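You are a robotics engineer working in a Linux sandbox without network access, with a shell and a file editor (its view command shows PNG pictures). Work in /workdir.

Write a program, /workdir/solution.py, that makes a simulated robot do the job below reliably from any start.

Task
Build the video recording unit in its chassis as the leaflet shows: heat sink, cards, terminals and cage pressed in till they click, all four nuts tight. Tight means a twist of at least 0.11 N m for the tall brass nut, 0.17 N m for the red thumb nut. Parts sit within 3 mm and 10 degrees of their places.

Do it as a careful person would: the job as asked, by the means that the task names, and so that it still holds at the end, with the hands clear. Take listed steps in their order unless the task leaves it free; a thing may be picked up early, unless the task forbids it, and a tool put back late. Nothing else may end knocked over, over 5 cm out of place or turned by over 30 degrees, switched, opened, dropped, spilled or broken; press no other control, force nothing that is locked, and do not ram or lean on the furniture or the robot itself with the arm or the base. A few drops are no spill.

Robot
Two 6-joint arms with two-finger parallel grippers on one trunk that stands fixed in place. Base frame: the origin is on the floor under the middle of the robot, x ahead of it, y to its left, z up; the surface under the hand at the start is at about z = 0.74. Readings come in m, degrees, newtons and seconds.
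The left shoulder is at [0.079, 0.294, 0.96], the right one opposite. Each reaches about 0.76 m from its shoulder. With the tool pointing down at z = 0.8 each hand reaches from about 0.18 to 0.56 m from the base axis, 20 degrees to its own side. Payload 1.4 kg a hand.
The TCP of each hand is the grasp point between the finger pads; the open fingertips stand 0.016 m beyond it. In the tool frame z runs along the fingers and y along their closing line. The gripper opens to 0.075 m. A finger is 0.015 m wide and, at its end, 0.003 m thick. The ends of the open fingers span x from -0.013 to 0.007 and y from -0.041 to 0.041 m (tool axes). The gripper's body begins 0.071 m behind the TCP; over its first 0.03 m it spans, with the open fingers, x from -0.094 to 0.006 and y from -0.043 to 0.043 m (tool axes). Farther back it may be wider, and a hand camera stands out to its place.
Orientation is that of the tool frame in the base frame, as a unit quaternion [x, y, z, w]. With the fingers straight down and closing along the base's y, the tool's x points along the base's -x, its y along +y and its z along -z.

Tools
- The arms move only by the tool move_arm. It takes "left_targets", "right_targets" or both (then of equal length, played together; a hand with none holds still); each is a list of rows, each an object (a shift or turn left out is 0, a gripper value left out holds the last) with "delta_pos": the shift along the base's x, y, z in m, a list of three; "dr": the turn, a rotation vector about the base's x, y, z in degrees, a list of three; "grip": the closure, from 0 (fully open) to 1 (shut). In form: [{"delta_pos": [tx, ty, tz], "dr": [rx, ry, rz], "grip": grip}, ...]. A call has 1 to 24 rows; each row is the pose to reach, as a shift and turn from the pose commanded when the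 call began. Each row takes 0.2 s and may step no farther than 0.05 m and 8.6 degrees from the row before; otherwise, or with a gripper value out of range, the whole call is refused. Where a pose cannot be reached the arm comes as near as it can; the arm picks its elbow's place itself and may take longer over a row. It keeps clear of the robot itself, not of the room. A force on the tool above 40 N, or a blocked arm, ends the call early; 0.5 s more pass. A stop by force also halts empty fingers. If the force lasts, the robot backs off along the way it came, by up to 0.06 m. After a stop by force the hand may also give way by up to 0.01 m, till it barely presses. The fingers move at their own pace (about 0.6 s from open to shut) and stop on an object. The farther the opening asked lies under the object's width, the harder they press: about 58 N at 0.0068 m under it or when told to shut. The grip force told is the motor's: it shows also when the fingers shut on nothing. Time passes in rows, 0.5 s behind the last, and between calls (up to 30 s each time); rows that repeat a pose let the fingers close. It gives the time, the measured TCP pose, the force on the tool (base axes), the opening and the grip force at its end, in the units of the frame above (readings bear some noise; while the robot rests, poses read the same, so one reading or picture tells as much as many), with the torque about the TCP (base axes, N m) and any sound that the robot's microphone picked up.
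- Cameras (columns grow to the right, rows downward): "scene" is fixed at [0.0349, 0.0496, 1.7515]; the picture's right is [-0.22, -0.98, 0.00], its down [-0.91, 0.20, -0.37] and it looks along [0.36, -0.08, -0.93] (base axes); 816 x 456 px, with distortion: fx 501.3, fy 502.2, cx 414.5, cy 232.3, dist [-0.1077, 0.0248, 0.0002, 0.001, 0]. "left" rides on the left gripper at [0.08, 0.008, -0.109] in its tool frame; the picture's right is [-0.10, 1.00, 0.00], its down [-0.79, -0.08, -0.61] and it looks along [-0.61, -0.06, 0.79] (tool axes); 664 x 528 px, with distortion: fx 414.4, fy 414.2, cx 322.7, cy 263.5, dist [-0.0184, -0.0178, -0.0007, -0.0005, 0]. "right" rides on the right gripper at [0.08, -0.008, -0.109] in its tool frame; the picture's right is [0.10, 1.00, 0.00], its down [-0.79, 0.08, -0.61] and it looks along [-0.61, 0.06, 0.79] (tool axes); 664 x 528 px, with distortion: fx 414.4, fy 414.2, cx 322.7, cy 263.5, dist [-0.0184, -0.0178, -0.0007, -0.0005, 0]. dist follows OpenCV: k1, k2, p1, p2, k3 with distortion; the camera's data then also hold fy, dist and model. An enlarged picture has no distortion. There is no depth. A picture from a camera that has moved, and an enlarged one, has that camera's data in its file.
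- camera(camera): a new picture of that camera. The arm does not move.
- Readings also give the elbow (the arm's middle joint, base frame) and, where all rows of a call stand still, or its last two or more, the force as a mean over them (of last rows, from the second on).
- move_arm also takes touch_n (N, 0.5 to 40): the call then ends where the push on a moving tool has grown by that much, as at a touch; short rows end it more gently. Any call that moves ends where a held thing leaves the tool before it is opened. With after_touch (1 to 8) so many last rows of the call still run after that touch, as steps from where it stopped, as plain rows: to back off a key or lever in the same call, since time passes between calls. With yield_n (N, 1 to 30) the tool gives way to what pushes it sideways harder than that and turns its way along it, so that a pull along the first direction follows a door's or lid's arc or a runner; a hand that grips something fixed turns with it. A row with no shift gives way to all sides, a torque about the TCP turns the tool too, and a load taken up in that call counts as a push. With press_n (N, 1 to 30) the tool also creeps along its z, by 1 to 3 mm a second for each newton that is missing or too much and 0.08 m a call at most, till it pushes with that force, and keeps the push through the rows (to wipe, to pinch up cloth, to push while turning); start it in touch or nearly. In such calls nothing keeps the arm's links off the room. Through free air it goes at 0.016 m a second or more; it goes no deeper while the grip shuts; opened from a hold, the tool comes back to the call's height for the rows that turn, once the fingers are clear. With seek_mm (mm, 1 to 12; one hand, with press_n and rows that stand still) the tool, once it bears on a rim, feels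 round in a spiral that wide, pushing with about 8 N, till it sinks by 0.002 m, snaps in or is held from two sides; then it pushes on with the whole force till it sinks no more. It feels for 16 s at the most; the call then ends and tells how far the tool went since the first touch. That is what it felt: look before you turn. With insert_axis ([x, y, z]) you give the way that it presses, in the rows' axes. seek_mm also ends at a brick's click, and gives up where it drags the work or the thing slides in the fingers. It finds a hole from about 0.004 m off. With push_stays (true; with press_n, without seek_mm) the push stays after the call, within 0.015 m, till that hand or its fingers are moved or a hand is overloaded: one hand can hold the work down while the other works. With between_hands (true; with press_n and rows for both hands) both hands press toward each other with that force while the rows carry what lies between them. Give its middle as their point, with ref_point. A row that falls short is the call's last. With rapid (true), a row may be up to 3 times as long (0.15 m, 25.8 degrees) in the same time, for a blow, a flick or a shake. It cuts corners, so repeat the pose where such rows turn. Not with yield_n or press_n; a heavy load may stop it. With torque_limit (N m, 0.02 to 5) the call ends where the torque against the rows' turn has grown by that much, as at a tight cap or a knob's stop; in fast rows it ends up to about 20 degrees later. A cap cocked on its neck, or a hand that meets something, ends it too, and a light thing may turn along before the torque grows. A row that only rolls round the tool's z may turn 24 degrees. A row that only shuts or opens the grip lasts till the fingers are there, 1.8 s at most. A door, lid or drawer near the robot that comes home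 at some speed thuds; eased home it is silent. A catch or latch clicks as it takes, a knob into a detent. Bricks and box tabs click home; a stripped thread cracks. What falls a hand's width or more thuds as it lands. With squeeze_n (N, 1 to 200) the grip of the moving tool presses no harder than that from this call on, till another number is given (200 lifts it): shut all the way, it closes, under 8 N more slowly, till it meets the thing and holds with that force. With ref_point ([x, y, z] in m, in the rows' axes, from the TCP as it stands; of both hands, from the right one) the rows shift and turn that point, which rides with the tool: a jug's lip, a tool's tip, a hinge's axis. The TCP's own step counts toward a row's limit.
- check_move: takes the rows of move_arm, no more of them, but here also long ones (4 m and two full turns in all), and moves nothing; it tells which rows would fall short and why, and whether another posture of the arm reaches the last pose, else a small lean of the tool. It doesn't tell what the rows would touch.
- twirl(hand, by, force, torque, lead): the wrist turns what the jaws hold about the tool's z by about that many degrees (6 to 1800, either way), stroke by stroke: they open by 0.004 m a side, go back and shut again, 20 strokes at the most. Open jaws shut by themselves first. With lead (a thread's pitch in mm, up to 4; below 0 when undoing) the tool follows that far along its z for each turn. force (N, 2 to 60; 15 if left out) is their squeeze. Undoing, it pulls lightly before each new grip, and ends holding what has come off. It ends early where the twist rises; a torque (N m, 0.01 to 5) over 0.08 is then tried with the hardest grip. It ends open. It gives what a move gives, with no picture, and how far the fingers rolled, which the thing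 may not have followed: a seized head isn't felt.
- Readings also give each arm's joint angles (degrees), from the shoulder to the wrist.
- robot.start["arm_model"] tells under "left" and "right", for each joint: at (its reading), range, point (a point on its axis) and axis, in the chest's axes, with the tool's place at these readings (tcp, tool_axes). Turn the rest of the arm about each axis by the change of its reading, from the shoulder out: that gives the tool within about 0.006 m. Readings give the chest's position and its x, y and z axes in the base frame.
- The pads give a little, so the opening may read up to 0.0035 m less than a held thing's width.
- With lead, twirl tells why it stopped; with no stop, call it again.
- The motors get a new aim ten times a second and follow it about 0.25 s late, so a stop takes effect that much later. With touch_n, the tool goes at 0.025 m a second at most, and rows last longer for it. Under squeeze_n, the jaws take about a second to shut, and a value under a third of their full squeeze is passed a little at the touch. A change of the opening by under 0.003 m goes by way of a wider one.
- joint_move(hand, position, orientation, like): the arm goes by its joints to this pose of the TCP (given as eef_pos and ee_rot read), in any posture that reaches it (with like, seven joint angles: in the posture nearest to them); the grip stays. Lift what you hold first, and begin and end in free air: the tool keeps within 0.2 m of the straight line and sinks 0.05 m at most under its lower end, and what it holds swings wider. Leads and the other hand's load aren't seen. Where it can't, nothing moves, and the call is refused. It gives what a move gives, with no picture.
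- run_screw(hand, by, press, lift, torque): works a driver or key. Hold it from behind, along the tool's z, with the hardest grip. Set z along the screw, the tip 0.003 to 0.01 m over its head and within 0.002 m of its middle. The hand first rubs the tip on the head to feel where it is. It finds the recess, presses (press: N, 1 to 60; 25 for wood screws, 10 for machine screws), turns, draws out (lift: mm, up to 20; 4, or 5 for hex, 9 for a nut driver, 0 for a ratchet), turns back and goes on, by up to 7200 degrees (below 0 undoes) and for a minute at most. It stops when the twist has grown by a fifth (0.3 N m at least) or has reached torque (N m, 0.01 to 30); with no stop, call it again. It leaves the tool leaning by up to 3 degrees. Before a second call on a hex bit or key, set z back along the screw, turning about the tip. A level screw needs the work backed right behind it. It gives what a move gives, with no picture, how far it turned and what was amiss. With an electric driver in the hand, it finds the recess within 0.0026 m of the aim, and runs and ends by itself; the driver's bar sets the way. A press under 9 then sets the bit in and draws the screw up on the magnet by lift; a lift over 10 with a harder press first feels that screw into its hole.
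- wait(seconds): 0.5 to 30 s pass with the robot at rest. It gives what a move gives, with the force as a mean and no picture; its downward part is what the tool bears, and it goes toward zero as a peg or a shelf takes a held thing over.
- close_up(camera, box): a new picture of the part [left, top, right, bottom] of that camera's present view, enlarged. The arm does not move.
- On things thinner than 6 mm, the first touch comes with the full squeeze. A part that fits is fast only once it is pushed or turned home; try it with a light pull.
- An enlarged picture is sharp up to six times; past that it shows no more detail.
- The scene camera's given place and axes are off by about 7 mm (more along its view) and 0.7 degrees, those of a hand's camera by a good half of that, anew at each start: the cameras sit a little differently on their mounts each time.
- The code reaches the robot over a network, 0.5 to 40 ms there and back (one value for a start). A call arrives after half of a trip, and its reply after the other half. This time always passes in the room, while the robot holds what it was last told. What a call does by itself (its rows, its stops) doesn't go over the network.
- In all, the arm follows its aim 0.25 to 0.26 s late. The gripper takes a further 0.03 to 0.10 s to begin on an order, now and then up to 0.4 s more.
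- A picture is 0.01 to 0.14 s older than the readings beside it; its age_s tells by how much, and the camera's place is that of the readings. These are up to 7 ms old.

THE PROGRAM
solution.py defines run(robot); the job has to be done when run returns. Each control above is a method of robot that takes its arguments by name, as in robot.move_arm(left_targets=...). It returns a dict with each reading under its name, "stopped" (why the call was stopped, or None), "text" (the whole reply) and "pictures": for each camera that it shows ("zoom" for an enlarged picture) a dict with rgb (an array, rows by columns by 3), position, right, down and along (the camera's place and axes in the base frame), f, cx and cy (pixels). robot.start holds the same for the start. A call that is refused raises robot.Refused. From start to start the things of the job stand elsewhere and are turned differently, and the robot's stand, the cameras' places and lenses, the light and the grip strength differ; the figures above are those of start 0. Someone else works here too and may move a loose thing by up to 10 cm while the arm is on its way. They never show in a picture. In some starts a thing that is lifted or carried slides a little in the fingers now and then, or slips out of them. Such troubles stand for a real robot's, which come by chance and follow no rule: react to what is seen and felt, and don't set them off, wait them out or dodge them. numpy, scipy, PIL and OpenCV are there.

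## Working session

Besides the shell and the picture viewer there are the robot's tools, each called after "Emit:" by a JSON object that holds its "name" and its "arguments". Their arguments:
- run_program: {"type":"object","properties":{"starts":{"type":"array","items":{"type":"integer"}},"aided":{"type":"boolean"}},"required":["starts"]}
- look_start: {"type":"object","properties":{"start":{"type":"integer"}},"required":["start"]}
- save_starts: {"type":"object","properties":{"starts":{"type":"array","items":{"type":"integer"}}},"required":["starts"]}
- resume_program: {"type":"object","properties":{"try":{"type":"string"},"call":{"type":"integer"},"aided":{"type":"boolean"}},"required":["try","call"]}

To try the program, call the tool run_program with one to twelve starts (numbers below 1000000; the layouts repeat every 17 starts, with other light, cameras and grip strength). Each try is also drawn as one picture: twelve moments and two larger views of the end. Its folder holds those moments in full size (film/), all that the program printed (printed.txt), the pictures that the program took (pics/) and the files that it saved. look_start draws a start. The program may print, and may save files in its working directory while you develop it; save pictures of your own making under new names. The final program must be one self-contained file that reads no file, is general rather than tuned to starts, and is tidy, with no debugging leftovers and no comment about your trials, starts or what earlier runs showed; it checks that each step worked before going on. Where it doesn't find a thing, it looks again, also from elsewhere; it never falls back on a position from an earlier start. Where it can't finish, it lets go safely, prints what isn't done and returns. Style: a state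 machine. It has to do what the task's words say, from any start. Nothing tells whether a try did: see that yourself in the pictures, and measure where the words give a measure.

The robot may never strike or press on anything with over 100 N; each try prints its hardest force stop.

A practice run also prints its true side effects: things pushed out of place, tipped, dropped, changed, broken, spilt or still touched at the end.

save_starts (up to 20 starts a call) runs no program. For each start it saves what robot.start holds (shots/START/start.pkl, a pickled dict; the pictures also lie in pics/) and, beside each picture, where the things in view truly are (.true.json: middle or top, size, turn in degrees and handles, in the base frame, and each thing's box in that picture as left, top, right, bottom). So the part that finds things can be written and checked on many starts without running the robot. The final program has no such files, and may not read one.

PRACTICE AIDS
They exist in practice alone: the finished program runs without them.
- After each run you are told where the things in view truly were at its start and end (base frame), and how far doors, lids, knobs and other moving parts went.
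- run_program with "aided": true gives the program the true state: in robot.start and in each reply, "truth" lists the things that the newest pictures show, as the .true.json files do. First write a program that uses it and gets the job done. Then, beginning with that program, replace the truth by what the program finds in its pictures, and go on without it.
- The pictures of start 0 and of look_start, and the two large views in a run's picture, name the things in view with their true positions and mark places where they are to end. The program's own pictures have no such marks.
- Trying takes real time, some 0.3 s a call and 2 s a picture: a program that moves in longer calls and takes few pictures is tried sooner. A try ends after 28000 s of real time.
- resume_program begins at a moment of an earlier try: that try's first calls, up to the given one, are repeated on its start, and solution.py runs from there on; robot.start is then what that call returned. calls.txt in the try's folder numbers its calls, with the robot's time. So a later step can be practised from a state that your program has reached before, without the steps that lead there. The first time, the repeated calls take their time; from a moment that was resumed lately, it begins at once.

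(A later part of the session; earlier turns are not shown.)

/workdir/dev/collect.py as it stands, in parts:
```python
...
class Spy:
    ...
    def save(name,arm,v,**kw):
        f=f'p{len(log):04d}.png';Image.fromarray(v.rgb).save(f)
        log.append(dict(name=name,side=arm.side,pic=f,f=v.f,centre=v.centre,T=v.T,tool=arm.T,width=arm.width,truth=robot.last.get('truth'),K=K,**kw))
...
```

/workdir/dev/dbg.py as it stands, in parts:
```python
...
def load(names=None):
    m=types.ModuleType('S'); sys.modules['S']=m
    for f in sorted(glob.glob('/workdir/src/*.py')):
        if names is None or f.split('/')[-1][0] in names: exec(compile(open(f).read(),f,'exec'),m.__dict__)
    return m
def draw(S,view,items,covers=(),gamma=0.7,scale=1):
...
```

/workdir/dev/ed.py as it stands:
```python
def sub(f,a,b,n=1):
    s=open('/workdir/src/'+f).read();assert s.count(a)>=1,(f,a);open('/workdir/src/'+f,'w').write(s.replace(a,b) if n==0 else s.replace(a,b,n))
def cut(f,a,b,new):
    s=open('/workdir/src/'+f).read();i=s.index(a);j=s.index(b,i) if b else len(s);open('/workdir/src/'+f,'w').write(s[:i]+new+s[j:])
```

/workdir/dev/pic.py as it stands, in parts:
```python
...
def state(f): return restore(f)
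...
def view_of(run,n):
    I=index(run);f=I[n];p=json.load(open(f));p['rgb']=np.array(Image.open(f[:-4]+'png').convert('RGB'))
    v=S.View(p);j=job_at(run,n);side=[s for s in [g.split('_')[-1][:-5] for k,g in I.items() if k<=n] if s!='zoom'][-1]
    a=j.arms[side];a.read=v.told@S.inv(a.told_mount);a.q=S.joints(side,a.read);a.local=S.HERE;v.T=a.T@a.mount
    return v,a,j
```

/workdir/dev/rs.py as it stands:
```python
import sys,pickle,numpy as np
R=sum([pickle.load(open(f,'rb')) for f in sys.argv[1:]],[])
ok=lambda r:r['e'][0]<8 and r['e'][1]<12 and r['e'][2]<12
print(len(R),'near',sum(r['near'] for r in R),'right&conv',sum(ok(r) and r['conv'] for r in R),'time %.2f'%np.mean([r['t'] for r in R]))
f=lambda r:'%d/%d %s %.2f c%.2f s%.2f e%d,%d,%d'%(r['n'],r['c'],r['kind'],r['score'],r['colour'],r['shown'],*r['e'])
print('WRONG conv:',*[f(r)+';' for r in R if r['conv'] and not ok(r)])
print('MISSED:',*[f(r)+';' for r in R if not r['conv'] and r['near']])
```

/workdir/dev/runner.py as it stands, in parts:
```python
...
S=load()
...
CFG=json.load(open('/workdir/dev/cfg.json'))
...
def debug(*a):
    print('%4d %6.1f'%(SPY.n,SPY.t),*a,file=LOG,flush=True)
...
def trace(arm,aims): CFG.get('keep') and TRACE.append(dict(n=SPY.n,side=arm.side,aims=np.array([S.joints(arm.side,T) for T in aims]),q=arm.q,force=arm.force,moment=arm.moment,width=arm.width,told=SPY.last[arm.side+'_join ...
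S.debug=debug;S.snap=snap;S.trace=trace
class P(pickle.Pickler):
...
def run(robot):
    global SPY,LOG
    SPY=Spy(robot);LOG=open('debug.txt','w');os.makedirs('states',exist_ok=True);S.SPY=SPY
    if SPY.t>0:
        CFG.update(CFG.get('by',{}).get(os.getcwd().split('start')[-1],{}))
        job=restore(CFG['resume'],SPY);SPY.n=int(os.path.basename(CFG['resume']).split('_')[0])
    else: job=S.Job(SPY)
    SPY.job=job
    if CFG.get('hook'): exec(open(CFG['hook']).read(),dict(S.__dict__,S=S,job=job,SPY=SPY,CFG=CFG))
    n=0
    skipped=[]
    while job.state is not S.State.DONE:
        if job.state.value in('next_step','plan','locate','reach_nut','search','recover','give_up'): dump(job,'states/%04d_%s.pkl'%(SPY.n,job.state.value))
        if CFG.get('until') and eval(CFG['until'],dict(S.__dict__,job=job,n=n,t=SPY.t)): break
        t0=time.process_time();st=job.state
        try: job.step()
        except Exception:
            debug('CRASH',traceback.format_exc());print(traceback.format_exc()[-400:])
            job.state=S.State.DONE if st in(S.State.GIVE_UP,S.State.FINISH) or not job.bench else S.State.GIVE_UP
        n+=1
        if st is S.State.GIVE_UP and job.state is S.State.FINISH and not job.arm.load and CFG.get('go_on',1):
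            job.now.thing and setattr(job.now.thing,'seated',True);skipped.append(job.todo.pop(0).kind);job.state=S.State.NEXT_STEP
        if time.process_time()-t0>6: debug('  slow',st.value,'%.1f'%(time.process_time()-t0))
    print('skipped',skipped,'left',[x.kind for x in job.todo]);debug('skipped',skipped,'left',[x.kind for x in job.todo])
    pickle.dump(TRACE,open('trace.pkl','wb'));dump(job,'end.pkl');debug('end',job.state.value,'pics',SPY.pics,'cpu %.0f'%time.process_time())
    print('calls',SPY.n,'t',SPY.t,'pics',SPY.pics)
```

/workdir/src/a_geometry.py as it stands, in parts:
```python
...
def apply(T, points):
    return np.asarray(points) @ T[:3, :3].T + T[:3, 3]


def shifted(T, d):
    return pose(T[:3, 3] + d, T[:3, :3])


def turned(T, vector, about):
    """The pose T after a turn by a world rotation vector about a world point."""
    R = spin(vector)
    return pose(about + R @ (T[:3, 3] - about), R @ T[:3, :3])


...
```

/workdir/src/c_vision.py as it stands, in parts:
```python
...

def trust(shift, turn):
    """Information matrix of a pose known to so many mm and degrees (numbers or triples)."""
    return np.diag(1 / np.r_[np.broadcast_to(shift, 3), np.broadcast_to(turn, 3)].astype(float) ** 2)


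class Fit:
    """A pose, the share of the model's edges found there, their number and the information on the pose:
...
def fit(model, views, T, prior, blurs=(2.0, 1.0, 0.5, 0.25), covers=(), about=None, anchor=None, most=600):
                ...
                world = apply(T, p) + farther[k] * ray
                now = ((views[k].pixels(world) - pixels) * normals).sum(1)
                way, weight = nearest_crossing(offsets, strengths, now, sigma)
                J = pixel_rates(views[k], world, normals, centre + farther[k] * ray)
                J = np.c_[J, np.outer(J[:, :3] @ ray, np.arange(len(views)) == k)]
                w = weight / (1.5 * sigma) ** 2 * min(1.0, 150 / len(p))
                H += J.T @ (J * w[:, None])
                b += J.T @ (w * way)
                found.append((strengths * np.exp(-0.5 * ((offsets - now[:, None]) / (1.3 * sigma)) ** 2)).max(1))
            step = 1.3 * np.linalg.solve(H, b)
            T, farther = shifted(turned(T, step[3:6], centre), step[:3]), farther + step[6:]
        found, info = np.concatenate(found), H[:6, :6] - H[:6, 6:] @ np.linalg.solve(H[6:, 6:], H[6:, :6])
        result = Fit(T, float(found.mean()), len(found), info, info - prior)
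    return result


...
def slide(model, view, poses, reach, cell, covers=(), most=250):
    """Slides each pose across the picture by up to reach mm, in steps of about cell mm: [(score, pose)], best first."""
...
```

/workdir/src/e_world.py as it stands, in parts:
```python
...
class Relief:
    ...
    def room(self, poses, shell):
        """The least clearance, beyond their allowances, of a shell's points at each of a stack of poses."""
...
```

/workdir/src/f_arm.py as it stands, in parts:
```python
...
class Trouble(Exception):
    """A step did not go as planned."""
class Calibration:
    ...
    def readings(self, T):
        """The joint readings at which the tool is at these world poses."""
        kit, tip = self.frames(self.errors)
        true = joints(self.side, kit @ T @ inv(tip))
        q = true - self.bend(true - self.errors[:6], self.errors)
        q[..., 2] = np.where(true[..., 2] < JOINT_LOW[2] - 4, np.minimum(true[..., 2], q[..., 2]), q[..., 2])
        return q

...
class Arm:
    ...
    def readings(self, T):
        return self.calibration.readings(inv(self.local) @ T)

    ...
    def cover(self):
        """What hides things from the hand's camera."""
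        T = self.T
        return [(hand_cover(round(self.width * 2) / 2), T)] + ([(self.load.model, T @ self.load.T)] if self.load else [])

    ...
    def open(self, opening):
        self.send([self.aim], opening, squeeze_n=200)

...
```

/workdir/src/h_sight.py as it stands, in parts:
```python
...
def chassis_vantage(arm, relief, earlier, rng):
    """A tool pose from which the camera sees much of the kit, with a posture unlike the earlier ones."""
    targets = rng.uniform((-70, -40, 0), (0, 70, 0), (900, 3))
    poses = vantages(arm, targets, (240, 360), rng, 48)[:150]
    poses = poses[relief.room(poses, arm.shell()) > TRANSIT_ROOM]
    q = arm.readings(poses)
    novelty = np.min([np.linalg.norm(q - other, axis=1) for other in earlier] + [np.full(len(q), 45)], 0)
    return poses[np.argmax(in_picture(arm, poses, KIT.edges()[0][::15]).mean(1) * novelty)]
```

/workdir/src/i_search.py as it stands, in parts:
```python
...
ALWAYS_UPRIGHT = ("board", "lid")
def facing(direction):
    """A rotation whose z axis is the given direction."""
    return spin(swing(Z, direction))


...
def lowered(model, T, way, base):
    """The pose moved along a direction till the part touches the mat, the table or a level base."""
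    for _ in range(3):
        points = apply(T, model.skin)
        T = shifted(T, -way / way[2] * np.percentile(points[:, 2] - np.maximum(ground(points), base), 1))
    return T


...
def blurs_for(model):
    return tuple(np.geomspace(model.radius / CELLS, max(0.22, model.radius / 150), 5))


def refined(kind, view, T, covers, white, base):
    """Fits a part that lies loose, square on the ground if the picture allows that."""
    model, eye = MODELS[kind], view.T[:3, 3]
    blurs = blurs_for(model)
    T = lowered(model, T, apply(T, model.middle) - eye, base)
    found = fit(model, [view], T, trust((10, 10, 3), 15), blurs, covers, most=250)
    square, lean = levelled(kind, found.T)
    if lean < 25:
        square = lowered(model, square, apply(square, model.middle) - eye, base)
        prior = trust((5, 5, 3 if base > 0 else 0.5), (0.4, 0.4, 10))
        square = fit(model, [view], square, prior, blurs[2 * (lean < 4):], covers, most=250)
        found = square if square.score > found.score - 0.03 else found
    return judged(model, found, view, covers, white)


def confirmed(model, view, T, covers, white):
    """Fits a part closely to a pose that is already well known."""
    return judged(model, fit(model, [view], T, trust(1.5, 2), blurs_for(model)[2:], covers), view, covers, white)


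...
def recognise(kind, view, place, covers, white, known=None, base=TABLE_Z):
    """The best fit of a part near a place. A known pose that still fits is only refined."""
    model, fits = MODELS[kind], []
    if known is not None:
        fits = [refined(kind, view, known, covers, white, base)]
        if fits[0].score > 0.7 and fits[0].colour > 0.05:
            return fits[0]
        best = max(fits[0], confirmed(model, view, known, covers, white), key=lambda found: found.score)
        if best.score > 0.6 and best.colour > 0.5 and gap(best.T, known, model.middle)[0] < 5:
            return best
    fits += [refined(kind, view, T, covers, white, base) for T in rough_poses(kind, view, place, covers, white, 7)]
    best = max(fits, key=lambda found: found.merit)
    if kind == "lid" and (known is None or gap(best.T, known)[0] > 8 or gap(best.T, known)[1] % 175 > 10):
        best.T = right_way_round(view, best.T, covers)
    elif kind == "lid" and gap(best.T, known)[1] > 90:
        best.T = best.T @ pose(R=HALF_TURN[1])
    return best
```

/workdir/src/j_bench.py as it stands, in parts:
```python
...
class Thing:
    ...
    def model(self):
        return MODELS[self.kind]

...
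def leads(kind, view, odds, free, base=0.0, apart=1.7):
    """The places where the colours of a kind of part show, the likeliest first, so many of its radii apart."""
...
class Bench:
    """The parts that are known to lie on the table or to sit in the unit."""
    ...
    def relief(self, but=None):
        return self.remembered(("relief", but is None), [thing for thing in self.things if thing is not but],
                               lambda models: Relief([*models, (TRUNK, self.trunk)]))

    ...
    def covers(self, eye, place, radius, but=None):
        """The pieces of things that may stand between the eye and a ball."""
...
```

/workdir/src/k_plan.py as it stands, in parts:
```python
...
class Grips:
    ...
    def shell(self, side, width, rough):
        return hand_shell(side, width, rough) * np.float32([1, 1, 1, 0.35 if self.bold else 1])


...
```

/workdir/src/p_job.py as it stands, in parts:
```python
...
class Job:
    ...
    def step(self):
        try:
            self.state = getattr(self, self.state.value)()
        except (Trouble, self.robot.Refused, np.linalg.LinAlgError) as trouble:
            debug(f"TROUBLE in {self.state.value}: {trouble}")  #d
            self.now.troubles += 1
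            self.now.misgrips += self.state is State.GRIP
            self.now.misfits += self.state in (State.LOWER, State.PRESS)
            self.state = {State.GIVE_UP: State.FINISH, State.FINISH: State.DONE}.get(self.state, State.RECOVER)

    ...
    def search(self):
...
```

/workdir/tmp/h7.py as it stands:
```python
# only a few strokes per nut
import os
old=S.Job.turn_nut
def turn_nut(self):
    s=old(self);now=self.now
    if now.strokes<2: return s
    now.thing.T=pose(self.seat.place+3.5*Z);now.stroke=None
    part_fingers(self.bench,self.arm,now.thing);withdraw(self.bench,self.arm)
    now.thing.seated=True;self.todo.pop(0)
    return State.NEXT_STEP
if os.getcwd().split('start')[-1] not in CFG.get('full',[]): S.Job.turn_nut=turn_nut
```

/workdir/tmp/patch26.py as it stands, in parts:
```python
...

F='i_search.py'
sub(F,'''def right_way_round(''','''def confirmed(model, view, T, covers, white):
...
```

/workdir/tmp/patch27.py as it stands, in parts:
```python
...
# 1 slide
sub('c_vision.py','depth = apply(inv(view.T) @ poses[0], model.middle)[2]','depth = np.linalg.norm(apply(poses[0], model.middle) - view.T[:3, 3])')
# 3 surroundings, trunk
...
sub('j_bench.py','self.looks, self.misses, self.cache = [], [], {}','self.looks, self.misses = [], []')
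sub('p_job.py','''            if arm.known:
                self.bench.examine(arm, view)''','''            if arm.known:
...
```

```bash
cd /workdir && cat > tmp/patch30.py <<'EOF'
from ed import *
sub('c_vision.py','''                found.append((strengths * np.exp(-0.5 * ((offsets - now[:, None]) / (1.3 * sigma)) ** 2)).max(1))
''','''                found.append((strengths * np.exp(-0.5 * ((offsets - now[:, None]) / (1.3 * sigma)) ** 2)).max(1))
''')
sub('c_vision.py','''        found, info = np.concatenate(found), H[:6, :6] - H[:6, 6:] @ np.linalg.solve(H[6:, 6:], H[6:, :6])
        result = Fit(T, float(found.mean()), len(found), info, info - prior)
''','''        shares = np.concatenate([uncrowded(pixels, 2 * sigma) for _, _, _, pixels, _, sigma, _ in groups])
        info = H[:6, :6] - H[:6, 6:] @ np.linalg.solve(H[6:, 6:], H[6:, :6])
        result = Fit(T, float(np.average(np.concatenate(found), weights=shares)), len(shares), info, info - prior)
''')
sub('c_vision.py','''def trust(shift, turn):''','''def uncrowded(pixels, cell):
    """Weights that let all the points in one cell of the picture count as one."""
    _, which, counts = np.unique(np.round(pixels / cell) @ (1, 1e4), return_inverse=True, return_counts=True)
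    return 1 / counts[which]


def trust(shift, turn):''')
sub('i_search.py','''    best = max(fits, key=lambda found: found.merit)
    if kind == "lid" and (known''','''    best, rng = max(fits, key=lambda found: found.merit), np.random.default_rng(0)
    for _ in range(24):
        if best.score > 0.7 or best.score < 0.3 or best.colour < 0.2 or best.shown < 0.5 or kind in ALWAYS_UPRIGHT:
            break
        start = shifted(turned(best.T, rng.normal(0, 10, 3), apply(best.T, model.middle)), rng.normal(0, 0.1 * model.radius, 3))
        best = max(best, refined(kind, view, start, covers, white, base), key=lambda found: found.merit)
    if kind == "lid" and (known''')
EOF
PYTHONPATH=dev python tmp/patch30.py; (python dev/rt.py 026 0,1,2,4,5,6 tmp/ra2.pkl &) ; python dev/rt.py 026 7,10,11,12,13,14 tmp/rb2.pkl; sleep 20; python dev/rs.py tmp/ra2.pkl tmp/rb2.pkl; python - <<'EOF'
import pickle,numpy as np
A=sum([pickle.load(open(f,'rb')) for f in ('tmp/ra.pkl','tmp/rb.pkl')],[]);B=sum([pickle.load(open(f,'rb')) for f in ('tmp/ra2.pkl','tmp/rb2.pkl')],[])
for k in sorted({r['kind'] for r in A}):
    d=[b['score']-a['score'] for a,b in zip(A,B) if a['kind']==k and a['conv']]
    far=[(round(a['score'],2),round(b['score'],2),round(b['colour'],2)) for a,b in zip(A,B) if a['kind']==k and not a['near'] and not a['conv'] and b['score']>.55]
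    print(k,len(d),np.round([np.min(d),np.mean(d),np.max(d)],3),far)
EOF
```

```text
202 near 145 right&conv 126 time 1.11
WRONG conv: 0/55 red nut 0.84 c0.88 s1.00 e79,0,0; 1/21 board 0.69 c0.71 s0.94 e9,0,0; 1/31 red nut 0.79 c0.89 s0.84 e230,0,0; 2/19 board 0.68 c0.74 s0.90 e9,0,0; 2/31 fan 0.69 c0.75 s1.00 e10,1,0; 2/47 red nut 0.87 c0.87 s1.00 e191,1,0; 4/23 fan 0.83 c0.74 s1.00 e6,15,0; 4/53 red nut 0.84 c0.91 s1.00 e108,50,0; 5/19 board 0.71 c0.49 s0.94 e8,0,0; 5/29 red nut 0.86 c0.86 s0.59 e91,0,0; 6/14 board 0.66 c0.82 s0.75 e17,0,0; 6/15 heat sink 0.65 c0.80 s1.00 e471,105,0; 6/28 fan 0.77 c0.89 s0.83 e573,47,0; 6/29 red nut 0.85 c0.86 s1.00 e166,129,0; 7/15 red nut 0.74 c0.63 s1.00 e175,0,0; 7/18 board 0.72 c0.75 s0.94 e8,0,0; 7/27 fan 0.76 c0.88 s1.00 e273,49,0; 10/18 board 0.75 c0.74 s0.90 e8,0,0; 10/30 red nut 0.86 c0.87 s1.00 e63,0,0; 11/29 fan 0.65 c0.64 s0.73 e15,23,0; 11/30 red nut 0.84 c0.86 s0.97 e79,0,0; 12/30 red nut 0.87 c0.89 s0.96 e98,22,0; 13/23 red nut 0.86 c0.87 s1.00 e164,0,0; 13/27 heat sink 0.72 c0.72 s1.00 e5,16,1; 14/38 board 0.65 c0.75 s0.78 e11,0,0; 14/42 red nut 0.81 c0.88 s1.00 e126,38,0;
MISSED: 5/27 heat sink 0.43 c0.24 s0.62 e14,29,0; 5/41 heat sink 0.46 c0.58 s1.00 e6,21,0; 5/53 red nut 0.88 c0.87 s0.38 e0,1,0; 7/12 lid 0.29 c0.72 s0.91 e66,0,123; 7/26 lid 0.86 c0.84 s0.39 e4,0,0; 10/12 lid 0.51 c0.87 s0.88 e50,0,179; 10/23 brass nut 0.81 c-0.02 s1.00 e0,0,0; 11/12 lid 0.54 c0.82 s0.87 e31,0,179; 12/13 lid 0.39 c0.80 s0.59 e43,22,90; 14/14 lid 0.31 c0.70 s0.84 e41,7,89; 14/15 board 0.65 c0.67 s0.50 e2,1,0;
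board 12 [-0.     0.001  0.003] []
brass nut 30 [-0.001  0.01   0.026] []
cage 12 [-0.001  0.002  0.005] []
fan 14 [-0.052 -0.006  0.037] [(0.45, 0.69, 0.25), (0.63, 0.55, 0.89), (0.45, 0.62, 0.37), (0.45, 0.71, 0.26), (0.58, 0.59, 0.37)]
heat sink 13 [-0.003  0.004  0.022] [(0.57, 0.65, 0.8)]
lid 10 [-0.002  0.008  0.027] []
power card 12 [0.002 0.007 0.017] []
red nut 23 [0.002 0.01  0.027] []
terminal 23 [-0.019  0.01   0.042] [(0.58, 0.6, 0.69)]
```

```bash
cd /workdir && cat > tmp/r2.py <<'EOF'
import sys,re;sys.path.insert(0,'/workdir/dev')
from pic import *
ims=[]
for run,c in (('026_start5',41),('026_start5',27),('026_start6',15),('026_start13',27)):
    l=[l for l in open(f'runs/{run}/debug.txt') if re.match(r'\s*%d .*lead heat'%c,l)][0]
    place=np.array(re.search(r'\[(.*)\]',l)[1].split(),float)
    v,a,j=view_of(run,c);a.width=75;a.load=None;kind='heat sink'
    b=S.Bench(S.inv(j.bench.trunk));cov=a.cover()+b.covers(v.T[:3,3],place,1.5*S.MODELS[kind].radius)
    f=S.recognise(kind,v,place,cov,a.white);print(place,f.score,f.colour,f.T.round(2)[:3])
    ims.append(np.hstack([v.rgb[100:430,160:500],draw(S,v,[(S.MODELS[kind],f.T)],cov)[100:430,160:500]]))
Image.fromarray(np.vstack([np.hstack(ims[:2]),np.hstack(ims[2:])])).save('tmp/a.png')
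EOF
python tmp/r2.py; grep -h -A12 '"heat sink"' shots/5/pics/000_scene.true.json | tr -d ' \n' | cut -c1-600
```

```text
[-262.  100.    8.] 0.46153002682184746 0.5804823040962219 [[  -0.54    0.57    0.62 -266.38]
 [  -0.48   -0.81    0.32   96.3 ]
 [   0.69   -0.12    0.72    7.29]]
[-265.   88.    8.] 0.42821093179280556 0.23831483721733093 [[   0.62   -0.71   -0.34 -252.85]
 [   0.32    0.62   -0.72   98.59]
 [   0.72    0.34    0.61   12.19]]
[  35. -152.    8.] 0.6532120174327718 0.7955803275108337 [[   0.8    -0.32    0.5   -10.59]
 [  -0.     -0.84   -0.54 -138.89]
 [   0.6     0.43   -0.68   26.29]]
[-242.  325.    8.] 0.720331854758576 0.7174291610717773 [[   0.74   -0.67   -0.05 -245.05]
 [   0.63    0.72   -0.27  329.21]
 [   0.22    0.17    0.96   -6.08]]
{"time_s":0.0,"things":[{"name":"mainboard","centre":[0.566,0.188,0.765],"size":[0.108,0.094,0.015],"yaw":-13.0,"tilt":0,"foot_top_z":[0.758,0.773],"box":[346,150,400,178]},{"name":"coincell","centre":[0.389,0.015,0.76],"size":[0.003,0.02,0.02],"yaw":-90.0,"tilt":3,"foot_top_z":[0.749,0.77],"box":[324,228,334,235]},{"name":"coolingfan","centre":[0.354,0.247,0.76],"size":[0.04,0.01,0.04],"yaw":24.0,"tilt":0,"foot_top_z":[0.74,0.78],"box":[268,169,279,187]},{"name":"dustfilter","centre":[0.365,-0.045,0.778],"size":[0.04,0.003,0.056],"yaw":-90.0,"tilt":0,"foot_top_z":[0.75,0.806],"box":[321,231,3
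```

View /workdir/tmp/a.png

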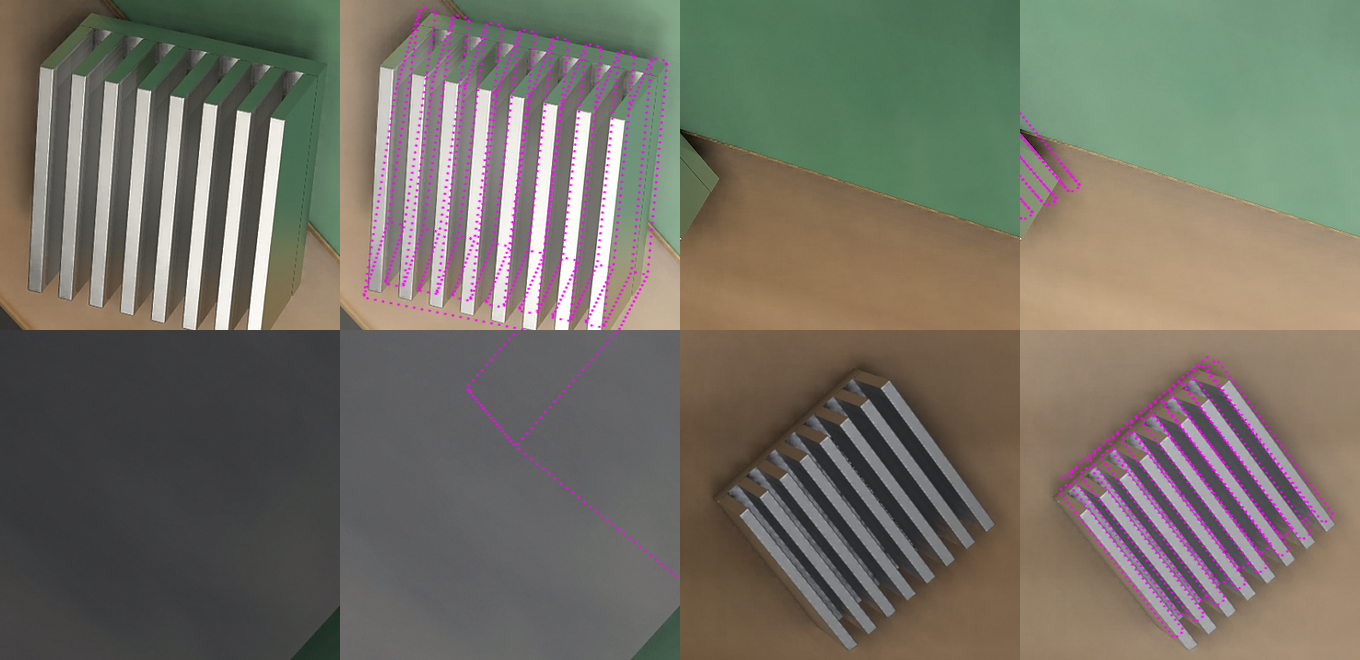

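```bash
cd /workdir && cat > tmp/patch31.py <<'EOF'
from ed import *
cut('i_search.py','''    best, rng = max(fits''','''    if kind == "lid" and (known''','''    best = max(fits, key=lambda found: found.merit)
    if 0.3 < best.score < 0.8 and best.colour > 0.2 and best.shown > 0.5 and kind not in ALWAYS_UPRIGHT:
        best = max([best] + retilted(kind, view, best.T, covers, white, base), key=lambda found: found.merit)
''')
sub('i_search.py','''def confirmed(''','''def retilted(kind, view, T, covers, white, base):
    """Fits of a part that is tilted otherwise than at T, for long parallel edges may match at a wrong tilt."""
    model, middle = MODELS[kind], apply(T, MODELS[kind].middle)
    axes, way = facing(middle - view.T[:3, 3]), middle - view.T[:3, 3]
    turns = itertools.product(range(-24, 25, 8), range(-24, 25, 8), (-5, 0, 5))
    poses = [lowered(model, turned(T, axes @ turn, middle), way, base) for turn in turns]
    return [refined(kind, view, start, covers, white, base, 2)
            for _, start in slide(model, view, poses, 0.4 * model.radius, model.radius / 30, covers)[:5]]


def confirmed(''')
sub('i_search.py','''def refined(kind, view, T, covers, white, base):
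    """Fits a part that lies loose, square on the ground if the picture allows that."""
    model, eye = MODELS[kind], view.T[:3, 3]
    blurs = blurs_for(model)
''','''def refined(kind, view, T, covers, white, base, near=0):
    """Fits a part that lies loose, square on the ground if the picture allows that."""
    model, eye = MODELS[kind], view.T[:3, 3]
    blurs = blurs_for(model)[near:]
''')
EOF
PYTHONPATH=dev python tmp/patch31.py; time python tmp/r2.py
```

```text
[-262.  100.    8.] 0.6045865014134928 0.528217613697052 [[  -0.2     0.68    0.71 -273.38]
 [  -0.19   -0.74    0.65   91.72]
 [   0.96   -0.      0.28    9.58]]
[-265.   88.    8.] 0.4336525329489217 0.2355075180530548 [[   0.6    -0.71   -0.37 -251.85]
 [   0.28    0.61   -0.74   98.29]
 [   0.75    0.34    0.57   14.68]]
[  35. -152.    8.] 0.6532120174327718 0.7955803275108337 [[   0.8    -0.32    0.5   -10.59]
 [  -0.     -0.84   -0.54 -138.89]
 [   0.6     0.43   -0.68   26.29]]
[-242.  325.    8.] 0.7804992074926645 0.7006843686103821 [[   0.74   -0.68    0.   -242.6 ]
 [   0.68    0.74   -0.    328.06]
 [  -0.      0.      1.    -10.01]]
real	0m7.385s
user	0m7.686s
sys	0m0.426s
```

```bash
cd /workdir && python - <<'EOF'
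import json
for c in ('scene','left','right'):
  for t in json.load(open(f'shots/5/pics/000_{c}.true.json'))['things']:
    if 'heat' in t['name']: print(t)
EOF
cat > tmp/r3.py <<'EOF'
import sys,re;sys.path.insert(0,'/workdir/dev')
from pic import *
ims=[]
for run,c in (('026_start5',41),('026_start5',51)):
    place=np.array([-262,100,8.])
    v,a,j=view_of(run,c);a.width=75;a.load=None;kind='heat sink'
    b=S.Bench(S.inv(j.bench.trunk));cov=a.cover()+b.covers(v.T[:3,3],place,1.5*S.MODELS[kind].radius)
    f=S.recognise(kind,v,place,cov,a.white);print(place,f.score,f.colour,f.T.round(2)[2],v.T[:3,3])
    ims.append(draw(S,v,[(S.MODELS[kind],f.T)],cov)[60:480,120:540])
    for k in range(2):
        f=max([f]+S.retilted(kind,v,f.T,cov,a.white,-10),key=lambda f:f.merit);print(f.score,f.T.round(2)[2],S.apply(f.T,S.MODELS[kind].middle))
    ims.append(draw(S,v,[(S.MODELS[kind],f.T)],cov)[60:480,120:540])
Image.fromarray(np.vstack([np.hstack(ims[:2]),np.hstack(ims[2:])])).save('tmp/a.png')
EOF
python tmp/r3.py
```

```text
{'name': 'heat sink', 'centre': [0.298, 0.036, 0.757], 'size': [0.032, 0.032, 0.019], 'yaw': 128.0, 'tilt': 23, 'foot_top_z': [0.74, 0.775], 'box': [270, 232, 294, 252]}
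{'name': 'heat sink', 'centre': [0.298, 0.036, 0.757], 'size': [0.032, 0.032, 0.019], 'yaw': 128.0, 'tilt': 23, 'foot_top_z': [0.74, 0.775], 'box': [251, 88, 312, 150]}
{'name': 'heat sink', 'centre': [0.298, 0.036, 0.757], 'size': [0.032, 0.032, 0.019], 'yaw': 128.0, 'tilt': 23, 'foot_top_z': [0.74, 0.775], 'box': [513, 82, 573, 140]}
[-262.  100.    8.] 0.6045865014134928 0.528217613697052 [ 0.96 -0.    0.28  9.58] [-219.22  127.7   322.16]
0.6045865014134928 [ 0.96 -0.    0.28  9.58] [-266.9    97.65   12.14]
0.6045865014134928 [ 0.96 -0.    0.28  9.58] [-266.9    97.65   12.14]
[-262.  100.    8.] 0.8655220523261205 0.5316386818885803 [-0.3   0.26  0.92 -2.48] [-374.78 -112.57  289.7 ]
0.8689703178363939 [-0.3   0.26  0.92 -2.38] [-260.54  100.17    6.04]
0.8689703178363939 [-0.3   0.26  0.92 -2.38] [-260.54  100.17    6.04]
```

View /workdir/tmp/a.png

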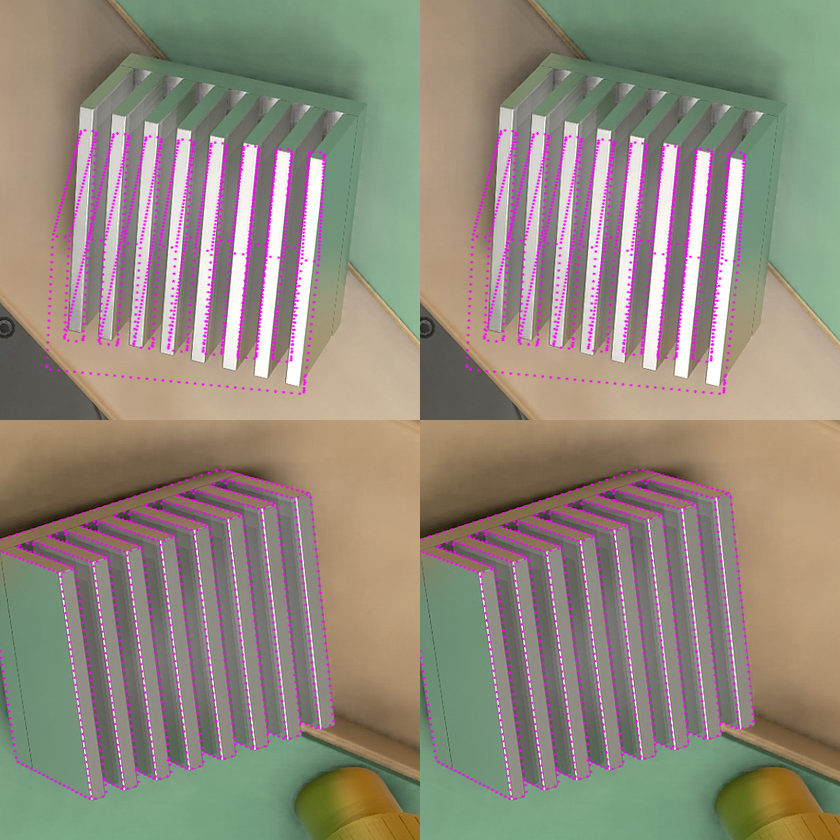

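```bash
cd /workdir && cat > tmp/patch32.py <<'EOF'
from ed import *
cut('i_search.py','''    best = max(fits, key=lambda found: found.merit)
    if 0.3 < best''','''    if kind == "lid" and (known''','''    best = max(fits, key=lambda found: found.merit)
    for start in sorted(fits, key=lambda found: -found.merit)[:6 if kind == "heat sink" else 1]:
        if 0.3 < best.score < 0.78 and best.colour > 0.2 and best.shown > 0.5 and kind not in ALWAYS_UPRIGHT:
            best = max([best] + retilted(kind, view, start.T, covers, white, base), key=lambda found: found.merit)
''')
EOF
PYTHONPATH=dev python tmp/patch32.py; time python tmp/r3.py;  (python dev/rt.py 026 0,1,2,4,5,6 tmp/ra2.pkl &) ; python dev/rt.py 026 7,10,11,12,13,14 tmp/rb2.pkl; sleep 25; python dev/rs.py tmp/ra2.pkl tmp/rb2.pkl | sed -e 's/[0-9]*\/[0-9]* red nut[^;]*;//g'
```

```text
[-262.  100.    8.] 0.6275451968582487 0.5579277276992798 [ 0.07 -0.04  1.   -2.16] [-219.22  127.7   322.16]
0.6275451968582487 [ 0.07 -0.04  1.   -2.16] [-268.22   99.13    6.96]
0.6275451968582487 [ 0.07 -0.04  1.   -2.16] [-268.22   99.13    6.96]
[-262.  100.    8.] 0.8655220523261205 0.5316386818885803 [-0.3   0.26  0.92 -2.48] [-374.78 -112.57  289.7 ]
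0.8689703178363939 [-0.3   0.26  0.92 -2.38] [-260.54  100.17    6.04]
0.8689703178363939 [-0.3   0.26  0.92 -2.38] [-260.54  100.17    6.04]
202 near 145 right&conv 127 time 1.72
WRONG conv:  1/21 board 0.69 c0.71 s0.94 e9,0,0;  2/19 board 0.68 c0.74 s0.90 e9,0,0; 2/24 fan 0.69 c0.39 s1.00 e553,10,0; 2/28 fan 0.68 c0.48 s1.00 e555,6,61; 2/31 fan 0.69 c0.74 s1.00 e10,1,0;  4/23 fan 0.83 c0.74 s1.00 e6,15,0;  5/19 board 0.71 c0.49 s0.94 e8,0,0;  6/14 board 0.66 c0.82 s0.75 e17,0,0; 6/15 heat sink 0.65 c0.80 s1.00 e471,105,0; 6/28 fan 0.80 c0.89 s0.85 e569,45,0;   7/18 board 0.72 c0.75 s0.94 e8,0,0; 7/27 fan 0.77 c0.88 s0.99 e266,49,0; 10/18 board 0.75 c0.74 s0.90 e8,0,0;  11/29 fan 0.65 c0.64 s0.71 e16,28,0;    14/38 board 0.65 c0.75 s0.78 e11,0,0; 
MISSED: 5/27 heat sink 0.70 c0.19 s0.88 e15,44,0; 5/41 heat sink 0.63 c0.56 s1.00 e6,18,5;  7/12 lid 0.29 c0.72 s0.91 e66,0,123; 7/26 lid 0.86 c0.84 s0.39 e4,0,0; 10/12 lid 0.51 c0.87 s0.88 e50,0,179; 10/23 brass nut 0.81 c-0.02 s1.00 e0,0,0; 11/12 lid 0.54 c0.82 s0.87 e31,0,179; 12/13 lid 0.39 c0.80 s0.59 e43,22,90; 14/14 lid 0.31 c0.70 s0.84 e41,7,89; 14/15 board 0.65 c0.67 s0.50 e2,1,0;
real	0m10.361s
user	0m11.410s
sys	0m0.659s
```

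```bash
cd /workdir && PYTHONPATH=dev python - <<'EOF'
from ed import *
sub('i_search.py','''    for start in sorted(fits, key=lambda found: -found.merit)[:6 if kind == "heat sink" else 1]:
        if 0.3 < best.score < 0.78 and best.colour > 0.2 and best.shown > 0.5 and kind not in ALWAYS_UPRIGHT:
''','''    for start in sorted(fits, key=lambda found: -found.merit)[:4]:
        if kind == "heat sink" and 0.3 < best.score < 0.78 and best.colour > 0.2 and best.shown > 0.5:
''')
sub('i_search.py','''        if fits[0].score > 0.7 and fits[0].colour > 0.05:''','''        if fits[0].score > (0.78 if kind == "heat sink" else 0.7) and fits[0].colour > 0.05:''')
EOF
cat > tmp/r2.py <<'EOF'
import sys,re;sys.path.insert(0,'/workdir/dev')
from pic import *
ims=[]
for run,c in (('026_start2',24),('026_start2',28),('026_start6',28),('026_start7',27),('026_start11',29),('026_start4',23)):
    l=[l for l in open(f'runs/{run}/debug.txt') if re.match(r'\s*%d .*lead fan'%c,l)][0]
    place=np.array(re.search(r'\[(.*)\]',l)[1].split(),float)
    v,a,j=view_of(run,c);a.width=75;a.load=None;kind='fan'
    b=S.Bench(S.inv(j.bench.trunk));cov=a.cover()+b.covers(v.T[:3,3],place,1.5*S.MODELS[kind].radius)
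    f=S.recognise(kind,v,place,cov,a.white);print(place,f.score,f.colour,f.T.round(2)[2])
    ims.append(cv2.resize(draw(S,v,[(S.MODELS[kind],f.T)],cov),None,fx=.6,fy=.6))
Image.fromarray(np.vstack([np.hstack(ims[:3]),np.hstack(ims[3:])])).save('tmp/a.png')
EOF
python tmp/r2.py
```

```text
[-100.  302.    8.] 0.37254120192705975 0.38654887676239014 [ 0.77  0.64 -0.05 12.16]
[-102.  305.    8.] 0.3637143037031633 0.5507254600524902 [ 0.25 -0.12  0.96 -3.51]
[ -42. -310.    8.] 0.7683680007211683 0.8857925534248352 [0.71 0.23 0.67 8.58]
[  12. -305.    8.] 0.7555830386282641 0.8785730600357056 [-0.7   0.66  0.29 21.4 ]
[-265. -252.    8.] 0.5111378515324227 0.6855321526527405 [ 0.18 -0.63  0.76  9.91]
[-105.  258.    8.] 0.8279880985140348 0.7417438626289368 [0.16 0.21 0.96 4.77]
```

View /workdir/tmp/a.png

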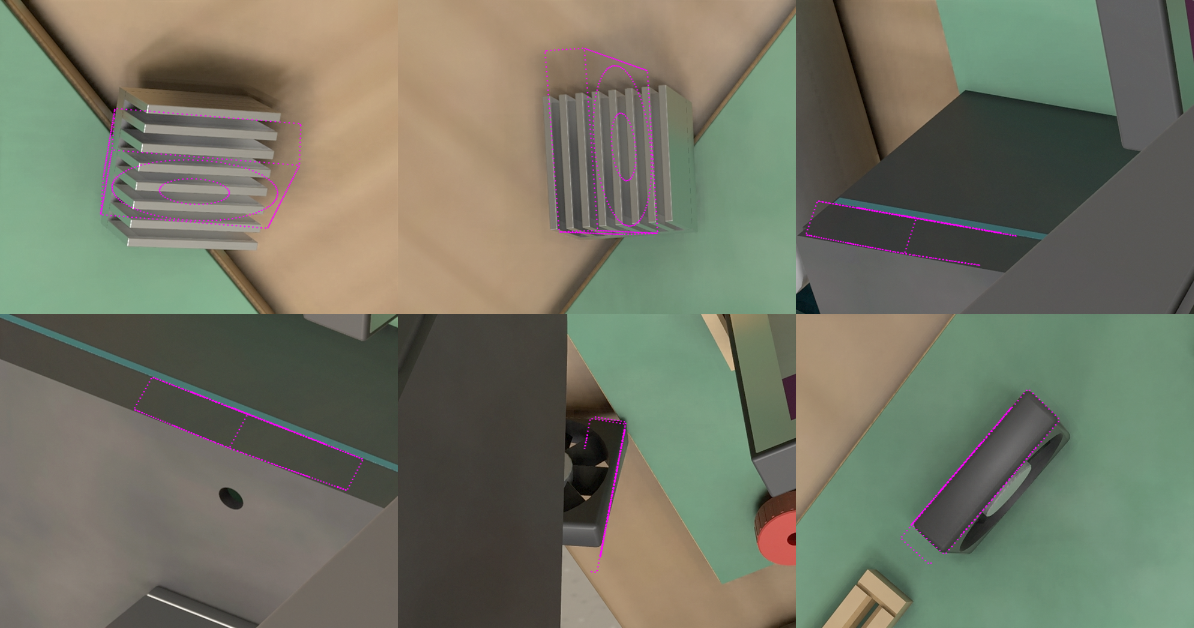

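```bash
cd /workdir && PYTHONPATH=dev python - <<'EOF'
from ed import *
sub('p_job.py','''        except (Trouble, self.robot.Refused, np.linalg.LinAlgError) as trouble:
            debug(f"TROUBLE in {self.state.value}: {trouble}")  #d
''','''        except Exception as trouble:
            print(f"Trouble in {self.state.value}: {trouble}")
            debug(f"TROUBLE in {self.state.value}: {trouble}", *[] if isinstance(trouble, Trouble) else ["CRASH", __import__("traceback").format_exc()])  #d
''')
sub('h_sight.py','''    poses = poses[relief.room(poses, arm.shell()) > TRANSIT_ROOM]
    q = arm.readings(poses)
''','''    poses = poses[relief.room(poses, arm.shell()) > TRANSIT_ROOM]
    if not len(poses):
        raise Trouble("no place to look at the kit from")
    q = arm.readings(poses)
''')
s=open('dev/runner.py').read()
s=s.replace("and CFG.get('go_on',1):","and CFG.get('go_on',1) and job.todo[0].kind!='board':")
s=s.replace("S.debug=debug;","S.print=lambda *a:None;S.debug=debug;")
open('dev/runner.py','w').write(s)
EOF
echo '{"keep":0,"hook":"/workdir/tmp/h7.py","full":["3","8","9","15","16","21","22","23","30"],"until":"t>2100"}' > dev/cfg.json; python dev/lint.py; python build.py dev; cat solution.py
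df -h /workdir | tail -1
```

```text
import sys; sys.path.insert(0,'/workdir/dev')
from runner import run
/dev/vda        252G  6.1G   76G   8% /
```

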